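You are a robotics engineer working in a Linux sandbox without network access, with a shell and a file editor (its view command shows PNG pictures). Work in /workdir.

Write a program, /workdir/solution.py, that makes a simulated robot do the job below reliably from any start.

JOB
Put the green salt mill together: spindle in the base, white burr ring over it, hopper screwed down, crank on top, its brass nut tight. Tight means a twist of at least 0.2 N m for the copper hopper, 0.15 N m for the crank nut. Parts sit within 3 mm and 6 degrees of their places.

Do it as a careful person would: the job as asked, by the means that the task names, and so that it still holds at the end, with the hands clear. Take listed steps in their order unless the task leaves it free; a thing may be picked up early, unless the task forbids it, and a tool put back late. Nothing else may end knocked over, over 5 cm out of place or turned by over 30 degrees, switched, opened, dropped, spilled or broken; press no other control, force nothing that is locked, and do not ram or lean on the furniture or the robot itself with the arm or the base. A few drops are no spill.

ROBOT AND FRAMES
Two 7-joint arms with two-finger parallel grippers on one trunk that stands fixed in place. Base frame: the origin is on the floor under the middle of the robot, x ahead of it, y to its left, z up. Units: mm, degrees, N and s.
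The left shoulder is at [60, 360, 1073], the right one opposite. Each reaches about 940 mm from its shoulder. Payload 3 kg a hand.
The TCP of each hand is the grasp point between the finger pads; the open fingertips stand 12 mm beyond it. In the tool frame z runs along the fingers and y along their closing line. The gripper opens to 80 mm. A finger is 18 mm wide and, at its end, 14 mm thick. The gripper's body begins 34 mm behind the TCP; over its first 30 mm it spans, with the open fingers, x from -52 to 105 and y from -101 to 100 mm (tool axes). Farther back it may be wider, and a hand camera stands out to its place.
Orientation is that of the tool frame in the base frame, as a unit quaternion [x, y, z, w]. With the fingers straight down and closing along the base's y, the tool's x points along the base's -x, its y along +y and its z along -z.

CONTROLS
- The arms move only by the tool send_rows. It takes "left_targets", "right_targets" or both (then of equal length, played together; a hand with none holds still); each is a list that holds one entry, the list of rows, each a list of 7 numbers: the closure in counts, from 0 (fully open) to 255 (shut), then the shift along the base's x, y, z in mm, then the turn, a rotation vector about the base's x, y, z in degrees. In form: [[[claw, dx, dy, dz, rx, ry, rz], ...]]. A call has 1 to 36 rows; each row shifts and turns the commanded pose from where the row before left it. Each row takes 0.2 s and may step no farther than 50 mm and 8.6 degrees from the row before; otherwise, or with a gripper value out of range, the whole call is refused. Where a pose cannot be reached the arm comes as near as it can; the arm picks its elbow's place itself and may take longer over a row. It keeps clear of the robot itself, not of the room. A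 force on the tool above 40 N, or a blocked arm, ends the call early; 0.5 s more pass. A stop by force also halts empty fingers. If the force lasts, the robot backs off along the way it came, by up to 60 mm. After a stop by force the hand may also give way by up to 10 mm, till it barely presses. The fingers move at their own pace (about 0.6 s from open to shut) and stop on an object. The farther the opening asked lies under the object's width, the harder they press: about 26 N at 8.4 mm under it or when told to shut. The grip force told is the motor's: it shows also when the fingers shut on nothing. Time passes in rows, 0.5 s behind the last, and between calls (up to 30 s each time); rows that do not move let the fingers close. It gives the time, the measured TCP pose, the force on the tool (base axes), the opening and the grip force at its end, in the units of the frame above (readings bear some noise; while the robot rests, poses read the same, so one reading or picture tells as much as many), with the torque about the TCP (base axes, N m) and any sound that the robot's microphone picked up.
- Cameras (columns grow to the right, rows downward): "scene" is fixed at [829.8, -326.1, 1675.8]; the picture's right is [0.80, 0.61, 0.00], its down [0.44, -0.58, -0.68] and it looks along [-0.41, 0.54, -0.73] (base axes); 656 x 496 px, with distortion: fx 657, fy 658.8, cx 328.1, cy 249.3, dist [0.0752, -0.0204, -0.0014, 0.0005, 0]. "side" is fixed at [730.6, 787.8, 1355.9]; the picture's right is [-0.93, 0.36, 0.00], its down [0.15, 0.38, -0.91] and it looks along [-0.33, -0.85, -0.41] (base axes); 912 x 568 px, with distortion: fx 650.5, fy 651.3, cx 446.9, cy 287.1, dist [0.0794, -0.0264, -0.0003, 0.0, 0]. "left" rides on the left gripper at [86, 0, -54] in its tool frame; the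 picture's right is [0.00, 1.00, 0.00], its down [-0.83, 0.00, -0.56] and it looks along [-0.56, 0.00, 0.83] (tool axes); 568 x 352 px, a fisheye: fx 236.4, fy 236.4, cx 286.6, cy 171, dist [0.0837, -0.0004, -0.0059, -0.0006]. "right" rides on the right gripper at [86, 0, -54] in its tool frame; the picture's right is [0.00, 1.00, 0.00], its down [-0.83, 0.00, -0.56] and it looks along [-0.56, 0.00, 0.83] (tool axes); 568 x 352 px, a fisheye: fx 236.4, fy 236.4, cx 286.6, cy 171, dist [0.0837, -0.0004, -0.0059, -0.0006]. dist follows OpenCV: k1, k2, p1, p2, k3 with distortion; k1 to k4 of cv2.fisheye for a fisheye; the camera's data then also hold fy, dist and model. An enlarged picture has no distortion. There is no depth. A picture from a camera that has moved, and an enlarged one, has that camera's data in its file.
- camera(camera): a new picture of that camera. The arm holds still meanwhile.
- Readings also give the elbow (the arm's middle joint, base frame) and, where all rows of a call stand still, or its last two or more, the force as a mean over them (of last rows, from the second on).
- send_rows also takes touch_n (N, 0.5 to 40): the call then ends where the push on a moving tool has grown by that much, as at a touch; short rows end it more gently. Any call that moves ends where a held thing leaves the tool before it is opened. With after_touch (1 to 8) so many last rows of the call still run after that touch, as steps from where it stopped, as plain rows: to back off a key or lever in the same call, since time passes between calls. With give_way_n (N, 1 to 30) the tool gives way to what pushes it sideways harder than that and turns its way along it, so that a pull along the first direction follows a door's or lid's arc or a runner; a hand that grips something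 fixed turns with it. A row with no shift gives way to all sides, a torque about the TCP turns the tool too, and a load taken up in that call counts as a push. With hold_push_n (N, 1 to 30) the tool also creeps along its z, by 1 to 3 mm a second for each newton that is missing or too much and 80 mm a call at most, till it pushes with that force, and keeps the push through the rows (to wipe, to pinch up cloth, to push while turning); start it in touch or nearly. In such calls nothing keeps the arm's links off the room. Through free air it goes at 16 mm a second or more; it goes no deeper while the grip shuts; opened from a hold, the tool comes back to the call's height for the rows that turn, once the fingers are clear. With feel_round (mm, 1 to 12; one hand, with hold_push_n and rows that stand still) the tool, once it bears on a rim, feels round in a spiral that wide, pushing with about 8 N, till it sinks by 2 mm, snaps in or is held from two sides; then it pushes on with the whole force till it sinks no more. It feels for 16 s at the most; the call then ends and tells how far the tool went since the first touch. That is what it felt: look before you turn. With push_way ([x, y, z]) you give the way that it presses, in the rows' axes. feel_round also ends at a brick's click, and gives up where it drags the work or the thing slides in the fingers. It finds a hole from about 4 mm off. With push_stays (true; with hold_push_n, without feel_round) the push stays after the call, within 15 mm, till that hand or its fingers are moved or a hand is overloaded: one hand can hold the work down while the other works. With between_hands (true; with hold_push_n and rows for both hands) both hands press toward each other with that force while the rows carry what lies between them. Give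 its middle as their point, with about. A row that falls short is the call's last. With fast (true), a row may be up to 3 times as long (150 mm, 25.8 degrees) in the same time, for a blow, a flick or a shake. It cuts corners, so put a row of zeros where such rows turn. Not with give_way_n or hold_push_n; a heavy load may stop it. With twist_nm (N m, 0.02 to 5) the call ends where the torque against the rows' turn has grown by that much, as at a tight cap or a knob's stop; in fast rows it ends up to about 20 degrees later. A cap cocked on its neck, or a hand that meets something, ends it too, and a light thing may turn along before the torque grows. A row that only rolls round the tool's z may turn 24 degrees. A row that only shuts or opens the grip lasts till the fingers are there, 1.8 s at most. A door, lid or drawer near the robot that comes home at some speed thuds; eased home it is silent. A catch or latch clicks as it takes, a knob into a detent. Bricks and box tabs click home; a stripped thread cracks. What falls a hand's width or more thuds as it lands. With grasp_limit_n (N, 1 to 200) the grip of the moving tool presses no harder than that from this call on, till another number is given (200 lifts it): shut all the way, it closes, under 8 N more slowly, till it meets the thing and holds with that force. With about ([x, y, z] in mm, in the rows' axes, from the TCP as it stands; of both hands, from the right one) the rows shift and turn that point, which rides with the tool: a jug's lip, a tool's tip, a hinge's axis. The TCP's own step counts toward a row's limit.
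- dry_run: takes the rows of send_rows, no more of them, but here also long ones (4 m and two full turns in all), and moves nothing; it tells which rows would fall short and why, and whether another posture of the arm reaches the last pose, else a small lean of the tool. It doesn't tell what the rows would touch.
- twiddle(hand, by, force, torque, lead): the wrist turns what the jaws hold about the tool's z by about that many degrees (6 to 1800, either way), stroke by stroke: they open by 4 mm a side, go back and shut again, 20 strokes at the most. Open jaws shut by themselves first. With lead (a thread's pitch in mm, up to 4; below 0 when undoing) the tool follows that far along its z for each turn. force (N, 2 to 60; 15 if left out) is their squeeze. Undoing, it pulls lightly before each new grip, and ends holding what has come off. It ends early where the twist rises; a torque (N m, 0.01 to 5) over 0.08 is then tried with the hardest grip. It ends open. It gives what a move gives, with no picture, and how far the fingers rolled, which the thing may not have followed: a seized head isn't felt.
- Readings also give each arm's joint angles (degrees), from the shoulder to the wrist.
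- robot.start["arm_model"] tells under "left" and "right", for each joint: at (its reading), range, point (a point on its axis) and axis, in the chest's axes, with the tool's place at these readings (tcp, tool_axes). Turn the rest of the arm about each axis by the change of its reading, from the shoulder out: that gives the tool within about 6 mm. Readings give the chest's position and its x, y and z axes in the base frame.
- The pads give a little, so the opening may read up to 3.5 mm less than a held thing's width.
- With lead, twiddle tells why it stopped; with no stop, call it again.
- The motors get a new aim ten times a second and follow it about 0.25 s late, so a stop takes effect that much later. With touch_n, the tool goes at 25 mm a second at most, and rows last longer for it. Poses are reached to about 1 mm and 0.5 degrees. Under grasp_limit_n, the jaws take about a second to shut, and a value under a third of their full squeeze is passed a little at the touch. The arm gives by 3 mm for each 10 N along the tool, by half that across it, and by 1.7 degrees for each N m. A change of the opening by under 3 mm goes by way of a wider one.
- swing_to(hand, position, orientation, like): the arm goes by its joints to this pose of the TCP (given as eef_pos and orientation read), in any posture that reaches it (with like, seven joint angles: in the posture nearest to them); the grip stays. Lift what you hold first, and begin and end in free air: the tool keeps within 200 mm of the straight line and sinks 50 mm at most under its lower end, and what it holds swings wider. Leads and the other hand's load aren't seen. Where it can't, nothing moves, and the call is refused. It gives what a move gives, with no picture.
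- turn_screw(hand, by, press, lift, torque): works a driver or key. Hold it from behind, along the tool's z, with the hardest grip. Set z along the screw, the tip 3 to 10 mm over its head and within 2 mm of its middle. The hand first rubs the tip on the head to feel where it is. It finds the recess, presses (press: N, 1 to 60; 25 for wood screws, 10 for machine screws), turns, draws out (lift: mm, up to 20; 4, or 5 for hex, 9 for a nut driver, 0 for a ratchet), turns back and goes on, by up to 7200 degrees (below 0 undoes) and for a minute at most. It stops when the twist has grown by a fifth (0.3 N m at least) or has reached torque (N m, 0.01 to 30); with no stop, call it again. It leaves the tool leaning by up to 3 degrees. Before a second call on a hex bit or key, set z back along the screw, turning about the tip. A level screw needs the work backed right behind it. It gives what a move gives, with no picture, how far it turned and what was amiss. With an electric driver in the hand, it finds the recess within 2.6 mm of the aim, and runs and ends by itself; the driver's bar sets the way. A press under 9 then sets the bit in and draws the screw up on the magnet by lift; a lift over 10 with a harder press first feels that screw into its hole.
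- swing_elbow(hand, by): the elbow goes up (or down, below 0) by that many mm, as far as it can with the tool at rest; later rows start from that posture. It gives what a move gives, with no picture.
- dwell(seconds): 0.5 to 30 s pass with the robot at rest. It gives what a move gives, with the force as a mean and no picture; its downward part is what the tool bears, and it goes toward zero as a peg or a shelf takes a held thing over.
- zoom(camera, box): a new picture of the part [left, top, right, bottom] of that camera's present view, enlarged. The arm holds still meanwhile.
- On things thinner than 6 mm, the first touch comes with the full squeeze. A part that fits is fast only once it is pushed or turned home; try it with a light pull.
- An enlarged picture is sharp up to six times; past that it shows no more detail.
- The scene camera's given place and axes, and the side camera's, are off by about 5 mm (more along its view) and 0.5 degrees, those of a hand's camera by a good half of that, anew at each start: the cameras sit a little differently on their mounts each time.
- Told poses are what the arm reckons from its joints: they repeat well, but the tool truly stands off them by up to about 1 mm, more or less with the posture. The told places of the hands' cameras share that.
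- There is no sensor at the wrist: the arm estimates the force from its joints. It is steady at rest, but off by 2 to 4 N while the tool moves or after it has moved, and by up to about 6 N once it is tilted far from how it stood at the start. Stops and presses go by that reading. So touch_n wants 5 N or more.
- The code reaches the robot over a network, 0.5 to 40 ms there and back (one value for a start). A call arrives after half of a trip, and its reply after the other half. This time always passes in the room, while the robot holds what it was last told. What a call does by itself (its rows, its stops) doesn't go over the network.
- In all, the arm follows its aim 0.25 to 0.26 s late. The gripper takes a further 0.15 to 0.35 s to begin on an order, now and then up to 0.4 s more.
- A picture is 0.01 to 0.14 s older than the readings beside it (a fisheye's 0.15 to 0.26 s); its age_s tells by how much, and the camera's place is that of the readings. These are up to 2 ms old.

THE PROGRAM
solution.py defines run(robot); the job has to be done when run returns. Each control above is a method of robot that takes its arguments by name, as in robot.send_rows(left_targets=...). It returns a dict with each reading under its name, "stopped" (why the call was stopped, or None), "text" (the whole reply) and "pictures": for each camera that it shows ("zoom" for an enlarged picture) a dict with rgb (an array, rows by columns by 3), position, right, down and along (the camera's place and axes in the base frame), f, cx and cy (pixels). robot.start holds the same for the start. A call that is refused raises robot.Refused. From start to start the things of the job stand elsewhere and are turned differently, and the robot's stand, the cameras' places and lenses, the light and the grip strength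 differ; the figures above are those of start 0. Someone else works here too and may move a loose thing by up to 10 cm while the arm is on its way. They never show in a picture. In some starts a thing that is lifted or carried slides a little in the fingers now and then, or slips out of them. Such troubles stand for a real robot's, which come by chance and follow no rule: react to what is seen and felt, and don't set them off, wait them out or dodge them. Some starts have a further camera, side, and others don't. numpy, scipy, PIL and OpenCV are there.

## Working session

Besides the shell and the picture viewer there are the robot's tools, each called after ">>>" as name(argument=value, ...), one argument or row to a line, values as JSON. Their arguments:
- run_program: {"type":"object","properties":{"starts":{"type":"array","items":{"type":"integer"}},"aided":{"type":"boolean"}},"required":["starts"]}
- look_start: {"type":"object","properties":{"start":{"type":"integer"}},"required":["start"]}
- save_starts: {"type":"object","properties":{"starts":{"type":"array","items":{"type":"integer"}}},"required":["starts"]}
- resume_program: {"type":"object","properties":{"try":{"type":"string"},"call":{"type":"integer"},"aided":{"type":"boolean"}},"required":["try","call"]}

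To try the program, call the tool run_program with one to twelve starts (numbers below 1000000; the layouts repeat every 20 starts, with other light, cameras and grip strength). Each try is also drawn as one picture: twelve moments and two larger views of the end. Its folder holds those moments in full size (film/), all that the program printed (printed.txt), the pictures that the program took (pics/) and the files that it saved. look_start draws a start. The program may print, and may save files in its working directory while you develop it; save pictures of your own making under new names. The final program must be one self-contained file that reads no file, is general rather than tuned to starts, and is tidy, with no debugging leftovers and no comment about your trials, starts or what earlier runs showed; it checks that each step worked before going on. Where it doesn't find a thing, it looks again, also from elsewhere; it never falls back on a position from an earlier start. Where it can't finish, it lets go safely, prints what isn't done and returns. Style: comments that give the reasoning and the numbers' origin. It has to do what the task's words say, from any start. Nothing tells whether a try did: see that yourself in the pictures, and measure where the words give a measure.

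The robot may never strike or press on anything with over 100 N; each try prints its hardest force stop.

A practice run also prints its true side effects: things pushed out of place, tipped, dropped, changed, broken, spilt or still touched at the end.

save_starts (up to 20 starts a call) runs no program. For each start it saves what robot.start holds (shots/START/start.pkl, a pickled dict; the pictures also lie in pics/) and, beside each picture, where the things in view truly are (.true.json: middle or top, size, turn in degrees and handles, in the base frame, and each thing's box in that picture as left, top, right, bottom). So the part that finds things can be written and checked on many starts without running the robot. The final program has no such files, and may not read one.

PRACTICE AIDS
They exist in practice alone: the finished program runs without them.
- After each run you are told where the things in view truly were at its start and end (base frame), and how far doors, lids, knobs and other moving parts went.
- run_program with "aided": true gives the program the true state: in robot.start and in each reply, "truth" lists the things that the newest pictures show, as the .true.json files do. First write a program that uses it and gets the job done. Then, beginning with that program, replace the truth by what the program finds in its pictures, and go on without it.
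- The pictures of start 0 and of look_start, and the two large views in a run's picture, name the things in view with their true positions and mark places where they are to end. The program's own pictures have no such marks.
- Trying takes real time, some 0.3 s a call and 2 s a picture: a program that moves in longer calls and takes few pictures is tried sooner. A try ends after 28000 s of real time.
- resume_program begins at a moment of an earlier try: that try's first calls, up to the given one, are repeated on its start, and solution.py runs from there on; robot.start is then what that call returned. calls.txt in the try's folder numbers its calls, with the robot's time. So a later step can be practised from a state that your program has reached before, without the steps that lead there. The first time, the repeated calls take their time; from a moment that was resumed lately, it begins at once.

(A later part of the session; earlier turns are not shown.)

>>> run_program(
  starts=[154,155,156,157,158,159,160,161,162,163],
)

```text
start 154: the program ran to its end; ended at 907 s after 377 calls; force stops 0; side effects: none; picture: runs/085_start154/film.png
truly, at the start (base frame, mm): salt mill base middle [571.0, -22.0, 953.0], turned -124.0 degrees; burr spindle middle [751.0, 87.0, 976.0], turned 106.0 degrees; burr ring middle [385.0, -38.0, 929.0], turned -1.0 degrees; mill crank middle [642.0, 159.0, 937.0], turned -12.0 degrees; copper hopper middle [556.0, 119.0, 955.0], turned 49.0 degrees; crank nut middle [460.0, 6.0, 926.0], turned -86.0 degrees; dinner plate middle [725.0, -187.0, 930.0], turned -135.0 degrees; kitchen roll middle [785.0, -410.0, 1033.0], turned -135.0 degrees; spindle block middle [687.0, 55.0, 928.0], turned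 -135.0 degrees; sponge middle [919.0, -311.0, 934.0]; end drawer middle [638.0, -33.0, 770.0], slid to 0.0 (shut 0.0, open 400.0)
truly, at the end (base frame, mm): salt mill base middle [570.0, -21.0, 953.0], turned -142.0 degrees; burr spindle middle [570.0, -22.0, 1019.0], turned 35.0 degrees; burr ring middle [571.0, -22.0, 985.0], turned -2.0 degrees; mill crank middle [579.0, -62.0, 1077.0], turned -78.0 degrees; copper hopper middle [570.0, -21.0, 1015.0], turned -44.0 degrees; crank nut middle [570.0, -22.0, 1077.0], turned 95.0 degrees
truly, parts that move: end drawer slides from 0 (shut) to 400 (open) mm: 0 at the start, 0 to 0 on the way, 0 at the end; linen drawer slides from 0 (shut) to 400 (open) mm: 0 at the start, 0 to 0 on the way, 0 at the end
The mill is together.

start 155: the program ran to its end; ended at 921 s after 398 calls; force stops 0; side effects: none; picture: runs/085_start155/film.png
truly, at the start (base frame, mm): salt mill base middle [500.0, -11.0, 953.0], turned 0.0 degrees; burr spindle middle [606.0, 197.0, 976.0], turned -36.0 degrees; burr ring middle [616.0, -17.0, 929.0], turned -101.0 degrees; mill crank middle [499.0, 123.0, 937.0], turned -165.0 degrees; copper hopper middle [582.0, -132.0, 955.0], turned -5.0 degrees; crank nut middle [478.0, -193.0, 926.0], turned 100.0 degrees; spindle block middle [597.0, 125.0, 928.0], turned -90.0 degrees; dinner plate middle [795.0, -20.0, 930.0], turned -90.0 degrees; cooling rack middle [805.0, 340.0, 927.0], turned -90.0 degrees
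truly, at the end (base frame, mm): salt mill base middle [500.0, -12.0, 953.0], turned -18.0 degrees; burr spindle middle [500.0, -11.0, 1019.0], turned -20.0 degrees; burr ring middle [500.0, -12.0, 985.0], turned 62.0 degrees; mill crank middle [487.0, 28.0, 1077.0], turned 108.0 degrees; copper hopper middle [500.0, -12.0, 1015.0], turned -77.0 degrees; crank nut middle [499.0, -11.0, 1077.0], turned 70.0 degrees
truly, parts that move: end drawer slides from 0 (shut) to 400 (open) mm: 0 at the start, 0 to 0 on the way, 0 at the end; linen drawer slides from 0 (shut) to 400 (open) mm: 0 at the start, 0 to 0 on the way, 0 at the end
hopper: the hopper is no longer there
The mill is together.

start 156: the program ran to its end; ended at 980 s after 405 calls; force stops 0; side effects: none; picture: runs/085_start156/film.png
truly, at the start (base frame, mm): salt mill base middle [517.0, 103.0, 953.0], turned -93.0 degrees; burr spindle middle [396.0, 106.0, 976.0], turned -178.0 degrees; burr ring middle [539.0, -27.0, 929.0], turned 146.0 degrees; mill crank middle [388.0, 237.0, 937.0], turned 75.0 degrees; copper hopper middle [458.0, -9.0, 955.0], turned 175.0 degrees; crank nut middle [478.0, 236.0, 926.0], turned -178.0 degrees; spindle block middle [547.0, 225.0, 928.0], turned -90.0 degrees; dinner plate middle [745.0, 80.0, 930.0], turned -90.0 degrees; cooling rack middle [755.0, 440.0, 927.0], turned -90.0 degrees; end drawer middle [575.0, 128.0, 770.0], slid to 0.0 (shut 0.0, open 400.0); kitchen roll middle [945.0, -35.0, 1033.0], turned -90.0 degrees
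truly, at the end (base frame, mm): salt mill base middle [516.0, 105.0, 953.0], turned -104.0 degrees; burr spindle middle [516.0, 105.0, 1019.0], turned 157.0 degrees; burr ring middle [515.0, 105.0, 985.0], turned -33.0 degrees; mill crank middle [526.0, 65.0, 1077.0], turned -76.0 degrees; copper hopper middle [516.0, 105.0, 1015.0], turned 108.0 degrees; crank nut middle [516.0, 104.0, 1077.0], turned -23.0 degrees
truly, parts that move: end drawer slides from 0 (shut) to 400 (open) mm: 0 at the start, 0 to 0 on the way, 0 at the end; linen drawer slides from 0 (shut) to 400 (open) mm: 0 at the start, 0 to 0 on the way, 0 at the end
crank: the crank is no longer there
The mill is together.

start 157: the program ran to its end; ended at 878 s after 370 calls; force stops 0; side effects: none; picture: runs/085_start157/film.png
truly, at the start (base frame, mm): salt mill base middle [507.0, 100.0, 953.0], turned -90.0 degrees; burr spindle middle [445.0, 160.0, 928.0], turned -70.0 degrees; burr ring middle [437.0, 5.0, 929.0], turned 86.0 degrees; mill crank middle [443.0, 291.0, 937.0], turned 126.0 degrees; copper hopper middle [549.0, -33.0, 955.0], turned -34.0 degrees; crank nut middle [416.0, 125.0, 926.0], turned 70.0 degrees; spindle block middle [549.0, 226.0, 928.0], turned -89.0 degrees; cooling rack middle [755.0, 440.0, 927.0], turned -90.0 degrees; dinner plate middle [745.0, 80.0, 930.0], turned -90.0 degrees
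truly, at the end (base frame, mm): salt mill base middle [507.0, 101.0, 953.0], turned -114.0 degrees; burr spindle middle [507.0, 101.0, 1019.0], turned -23.0 degrees; burr ring middle [508.0, 101.0, 985.0], turned 107.0 degrees; mill crank middle [517.0, 60.0, 1077.0], turned -76.0 degrees; copper hopper middle [507.0, 101.0, 1015.0], turned -120.0 degrees; crank nut middle [507.0, 100.0, 1077.0], turned -113.0 degrees
truly, parts that move: end drawer slides from 0 (shut) to 400 (open) mm: 0 at the start, 0 to 0 on the way, 0 at the end
The mill is together.

start 158: the program ran to its end; ended at 1322 s after 497 calls; force stops 0; side effects: none; picture: runs/085_start158/film.png
truly, at the start (base frame, mm): salt mill base middle [465.0, 92.0, 953.0], turned 114.0 degrees; burr spindle middle [603.0, 93.0, 976.0], turned -106.0 degrees; burr ring middle [479.0, -47.0, 929.0], turned -78.0 degrees; mill crank middle [542.0, 304.0, 937.0], turned -156.0 degrees; copper hopper middle [600.0, -65.0, 955.0], turned -156.0 degrees; crank nut middle [513.0, -109.0, 926.0], turned 85.0 degrees; spindle block middle [597.0, 175.0, 928.0], turned -90.0 degrees
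truly, at the end (base frame, mm): salt mill base middle [465.0, 92.0, 953.0], turned 114.0 degrees; burr spindle middle [529.0, 105.0, 958.0], turned -130.0 degrees; burr ring middle [479.0, -47.0, 929.0], turned -78.0 degrees; mill crank middle [542.0, 304.0, 937.0], turned -156.0 degrees; copper hopper middle [600.0, -65.0, 955.0], turned -156.0 degrees; crank nut middle [513.0, -109.0, 926.0], turned 85.0 degrees
truly, parts that move: end drawer slides from 0 (shut) to 400 (open) mm: 0 at the start, 0 to 0 on the way, 0 at the end; linen drawer slides from 0 (shut) to 400 (open) mm: 0 at the start, 0 to 0 on the way, 0 at the end
spindle: the spindle slipped out of the fingers
spindle: the spindle is not on the mill
spindle: the spindle is nowhere to be seen
spindle: the spindle is not on the mill
spindle: the spindle is never where it was seen
spindle: the spindle is never where it was seen
spindle: the spindle is never where it was seen
Gave up: the spindle could not be mounted. Not done: spindle, burr ring, hopper, crank, nut.

start 159: the program ran to its end; ended at 848 s after 370 calls; force stops 0; side effects: none; picture: runs/085_start159/film.png
truly, at the start (base frame, mm): salt mill base middle [512.0, -9.0, 953.0], turned -96.0 degrees; burr spindle middle [471.0, 118.0, 976.0], turned -21.0 degrees; burr ring middle [390.0, 27.0, 929.0], turned -161.0 degrees; mill crank middle [414.0, 121.0, 937.0], turned 81.0 degrees; copper hopper middle [533.0, -152.0, 955.0], turned -96.0 degrees; crank nut middle [414.0, -101.0, 926.0], turned 34.0 degrees; spindle block middle [547.0, 125.0, 928.0], turned -90.0 degrees; dinner plate middle [745.0, -20.0, 930.0], turned -90.0 degrees; cooling rack middle [755.0, 340.0, 927.0], turned -90.0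 degrees
truly, at the end (base frame, mm): salt mill base middle [511.0, -9.0, 953.0], turned -108.0 degrees; burr spindle middle [511.0, -9.0, 1019.0], turned 41.0 degrees; burr ring middle [512.0, -9.0, 985.0], turned -145.0 degrees; mill crank middle [498.0, 30.0, 1077.0], turned 109.0 degrees; copper hopper middle [511.0, -9.0, 1015.0], turned -166.0 degrees; crank nut middle [511.0, -8.0, 1077.0], turned 0.0 degrees
truly, parts that move: end drawer slides from 0 (shut) to 400 (open) mm: 0 at the start, 0 to 0 on the way, 0 at the end
The mill is together.

start 160: the program ran to its end; ended at 851 s after 385 calls; force stops 0; side effects: none; picture: runs/085_start160/film.png
truly, at the start (base frame, mm): salt mill base middle [527.0, 154.0, 953.0], turned -92.0 degrees; burr spindle middle [494.0, 262.0, 976.0], turned -29.0 degrees; burr ring middle [514.0, 5.0, 929.0], turned 69.0 degrees; mill crank middle [436.0, 176.0, 937.0], turned -89.0 degrees; copper hopper middle [589.0, 11.0, 955.0], turned 10.0 degrees; crank nut middle [603.0, 340.0, 926.0], turned -10.0 degrees; spindle block middle [597.0, 275.0, 928.0], turned -90.0 degrees; dinner plate middle [795.0, 130.0, 930.0], turned -90.0 degrees; cooling rack middle [805.0, 490.0, 927.0], turned -90.0 degrees
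truly, at the end (base frame, mm): salt mill base middle [525.0, 155.0, 953.0], turned -105.0 degrees; burr spindle middle [525.0, 155.0, 1019.0], turned -12.0 degrees; burr ring middle [525.0, 155.0, 985.0], turned 129.0 degrees; mill crank middle [543.0, 118.0, 1077.0], turned -64.0 degrees; copper hopper middle [525.0, 155.0, 1015.0], turned -64.0 degrees; crank nut middle [526.0, 154.0, 1077.0], turned -56.0 degrees
truly, parts that move: end drawer slides from 0 (shut) to 400 (open) mm: 0 at the start, 0 to 0 on the way, 0 at the end; linen drawer slides from 0 (shut) to 400 (open) mm: 0 at the start, 0 to 0 on the way, 0 at the end
The mill is together.

start 161: the program ran to its end; ended at 885 s after 397 calls; force stops 0; side effects: none; picture: runs/085_start161/film.png
truly, at the start (base frame, mm): salt mill base middle [570.0, 63.0, 953.0], turned -93.0 degrees; burr spindle middle [561.0, 256.0, 976.0], turned -159.0 degrees; burr ring middle [491.0, -91.0, 929.0], turned 86.0 degrees; mill crank middle [507.0, 224.0, 937.0], turned 84.0 degrees; copper hopper middle [595.0, -69.0, 955.0], turned 46.0 degrees; crank nut middle [514.0, -35.0, 926.0], turned 104.0 degrees; spindle block middle [597.0, 175.0, 928.0], turned -90.0 degrees; cooling rack middle [805.0, 390.0, 927.0], turned -90.0 degrees; dinner plate middle [795.0, 30.0, 930.0], turned -90.0 degrees; kitchen roll middle [995.0, -85.0, 1033.0], turned -90.0 degrees
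truly, at the end (base frame, mm): salt mill base middle [570.0, 63.0, 953.0], turned -110.0 degrees; burr spindle middle [570.0, 63.0, 1019.0], turned 40.0 degrees; burr ring middle [570.0, 63.0, 985.0], turned 87.0 degrees; mill crank middle [583.0, 23.0, 1077.0], turned -72.0 degrees; copper hopper middle [570.0, 63.0, 1015.0], turned -16.0 degrees; crank nut middle [570.0, 62.0, 1077.0], turned -132.0 degrees
truly, parts that move: end drawer slides from 0 (shut) to 400 (open) mm: 0 at the start, 0 to 0 on the way, 0 at the end; linen drawer slides from 0 (shut) to 400 (open) mm: 0 at the start, 0 to 0 on the way, 0 at the end
nut: the nut slipped out of the fingers
The mill is together.

start 162: the program ran to its end; ended at 959 s after 397 calls; force stops 0; side effects: none; picture: runs/085_start162/film.png
truly, at the start (base frame, mm): salt mill base middle [488.0, 90.0, 953.0], turned -97.0 degrees; burr spindle middle [434.0, 160.0, 928.0], turned -85.0 degrees; burr ring middle [546.0, -53.0, 929.0], turned 55.0 degrees; mill crank middle [426.0, 271.0, 937.0], turned 86.0 degrees; copper hopper middle [457.0, -93.0, 955.0], turned -55.0 degrees; crank nut middle [569.0, 316.0, 926.0], turned -123.0 degrees; spindle block middle [507.0, 230.0, 928.0], turned -96.0 degrees; cooling rack middle [755.0, 440.0, 927.0], turned -90.0 degrees; dinner plate middle [745.0, 80.0, 930.0], turned -90.0 degrees
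truly, at the end (base frame, mm): salt mill base middle [488.0, 90.0, 953.0], turned -112.0 degrees; burr spindle middle [488.0, 90.0, 1019.0], turned 48.0 degrees; burr ring middle [489.0, 90.0, 985.0], turned -68.0 degrees; mill crank middle [506.0, 52.0, 1077.0], turned -65.0 degrees; copper hopper middle [488.0, 90.0, 1015.0], turned -129.0 degrees; crank nut middle [489.0, 89.0, 1077.0], turned 77.0 degrees; spindle block middle [507.0, 230.0, 928.0], turned -96.0 degrees
truly, parts that move: end drawer slides from 0 (shut) to 400 (open) mm: 0 at the start, 0 to 0 on the way, 0 at the end; linen drawer slides from 0 (shut) to 400 (open) mm: 0 at the start, 0 to 0 on the way, 0 at the end
spindle: as it is held, the spindle cannot be brought to the mill
The mill is together.

start 163: the program ran to its end; ended at 853 s after 362 calls; force stops 0; side effects: none; picture: runs/085_start163/film.png
truly, at the start (base frame, mm): salt mill base middle [644.0, -77.0, 953.0], turned 118.0 degrees; burr spindle middle [686.0, 188.0, 976.0], turned -86.0 degrees; burr ring middle [560.0, -223.0, 929.0], turned -66.0 degrees; mill crank middle [592.0, 35.0, 937.0], turned -5.0 degrees; copper hopper middle [686.0, -213.0, 955.0], turned 41.0 degrees; crank nut middle [604.0, 88.0, 926.0], turned 10.0 degrees; spindle block middle [697.0, 75.0, 928.0], turned -90.0 degrees; cooling rack middle [905.0, 290.0, 927.0], turned -90.0 degrees
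truly, at the end (base frame, mm): salt mill base middle [644.0, -76.0, 953.0], turned 106.0 degrees; burr spindle middle [644.0, -76.0, 1019.0], turned -17.0 degrees; burr ring middle [644.0, -76.0, 985.0], turned -154.0 degrees; mill crank middle [629.0, -37.0, 1077.0], turned 111.0 degrees; copper hopper middle [644.0, -76.0, 1015.0], turned -32.0 degrees; crank nut middle [643.0, -75.0, 1077.0], turned 41.0 degrees
truly, parts that move: end drawer slides from 0 (shut) to 400 (open) mm: 0 at the start, 0 to 0 on the way, 0 at the end; linen drawer slides from 0 (shut) to 400 (open) mm: 0 at the start, 0 to 0 on the way, 0 at the end
The mill is together.
```

View /workdir/runs/085_start158/film.png

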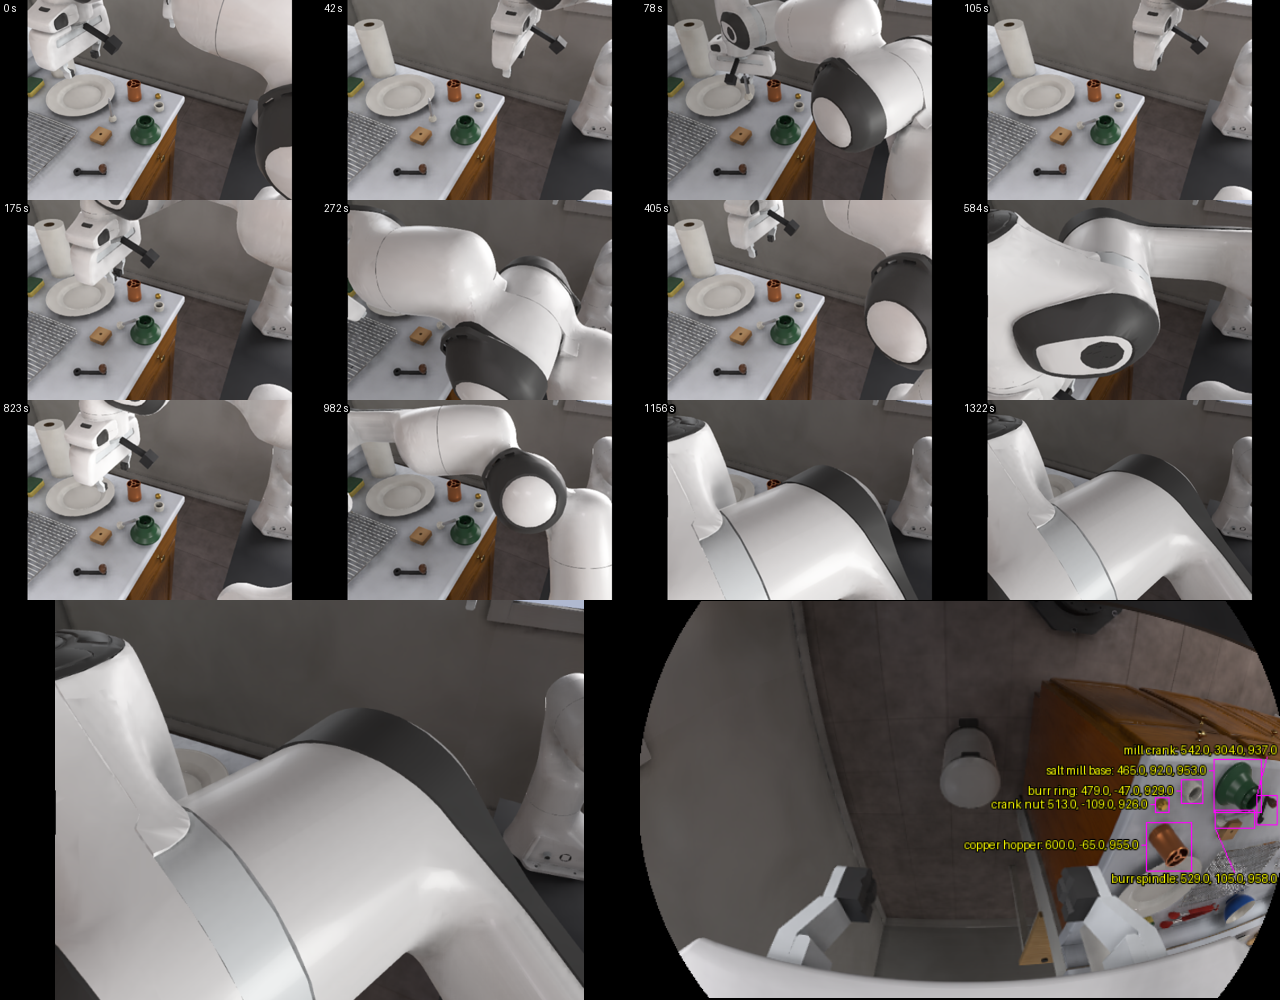

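View /workdir/runs/085_start161/film.png

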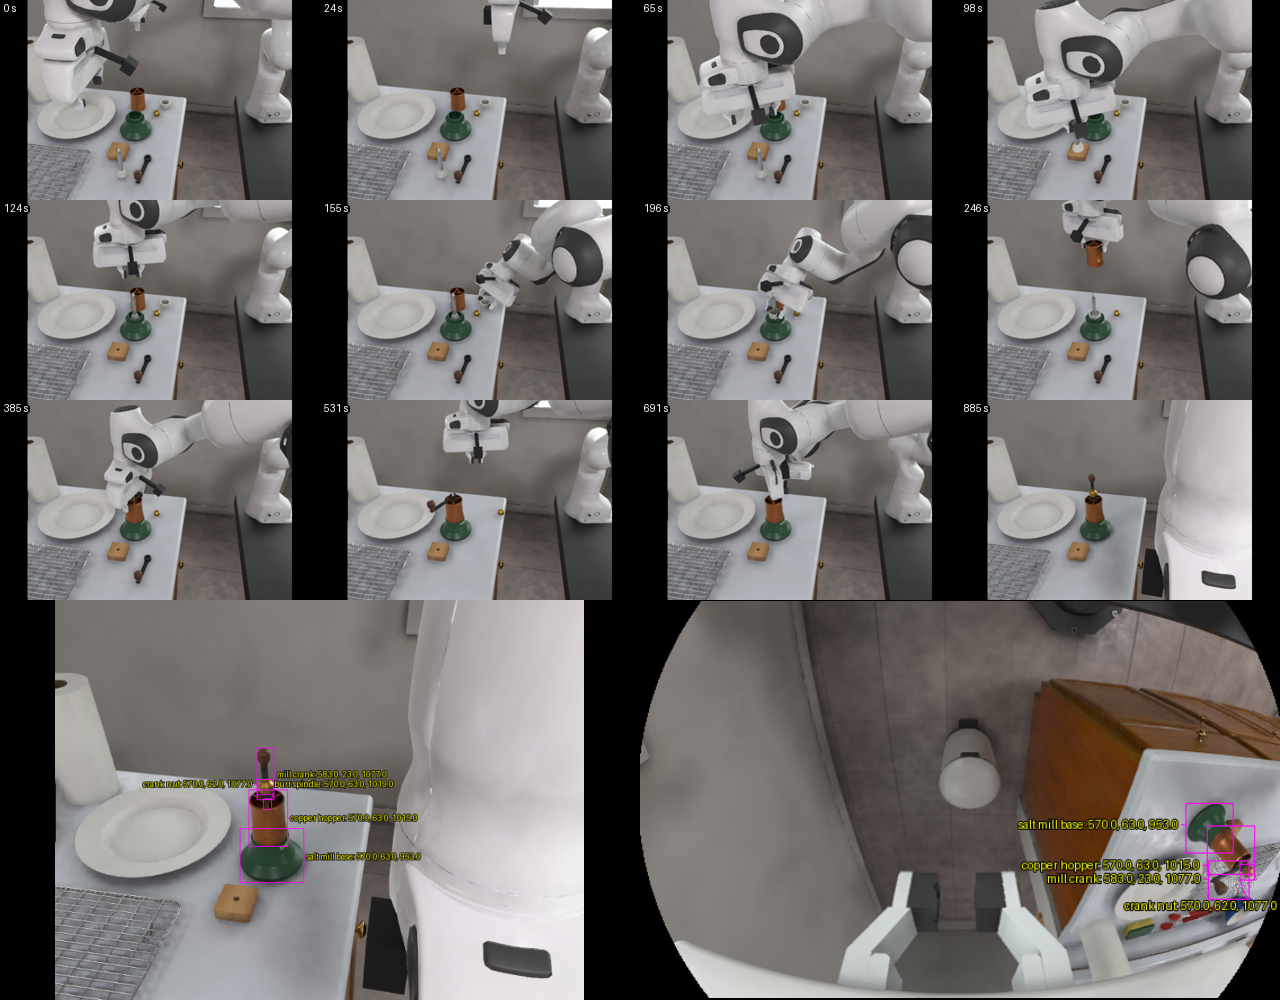

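```bash
cd /workdir && cmp solution.py runs/085_start163/solution.py && echo same; grep -n -i "truth\|open(\|pickle\|start [0-9]\|trial\|debug\|TODO" solution.py; wc -l solution.py
```

```text
same
1966 solution.py
```

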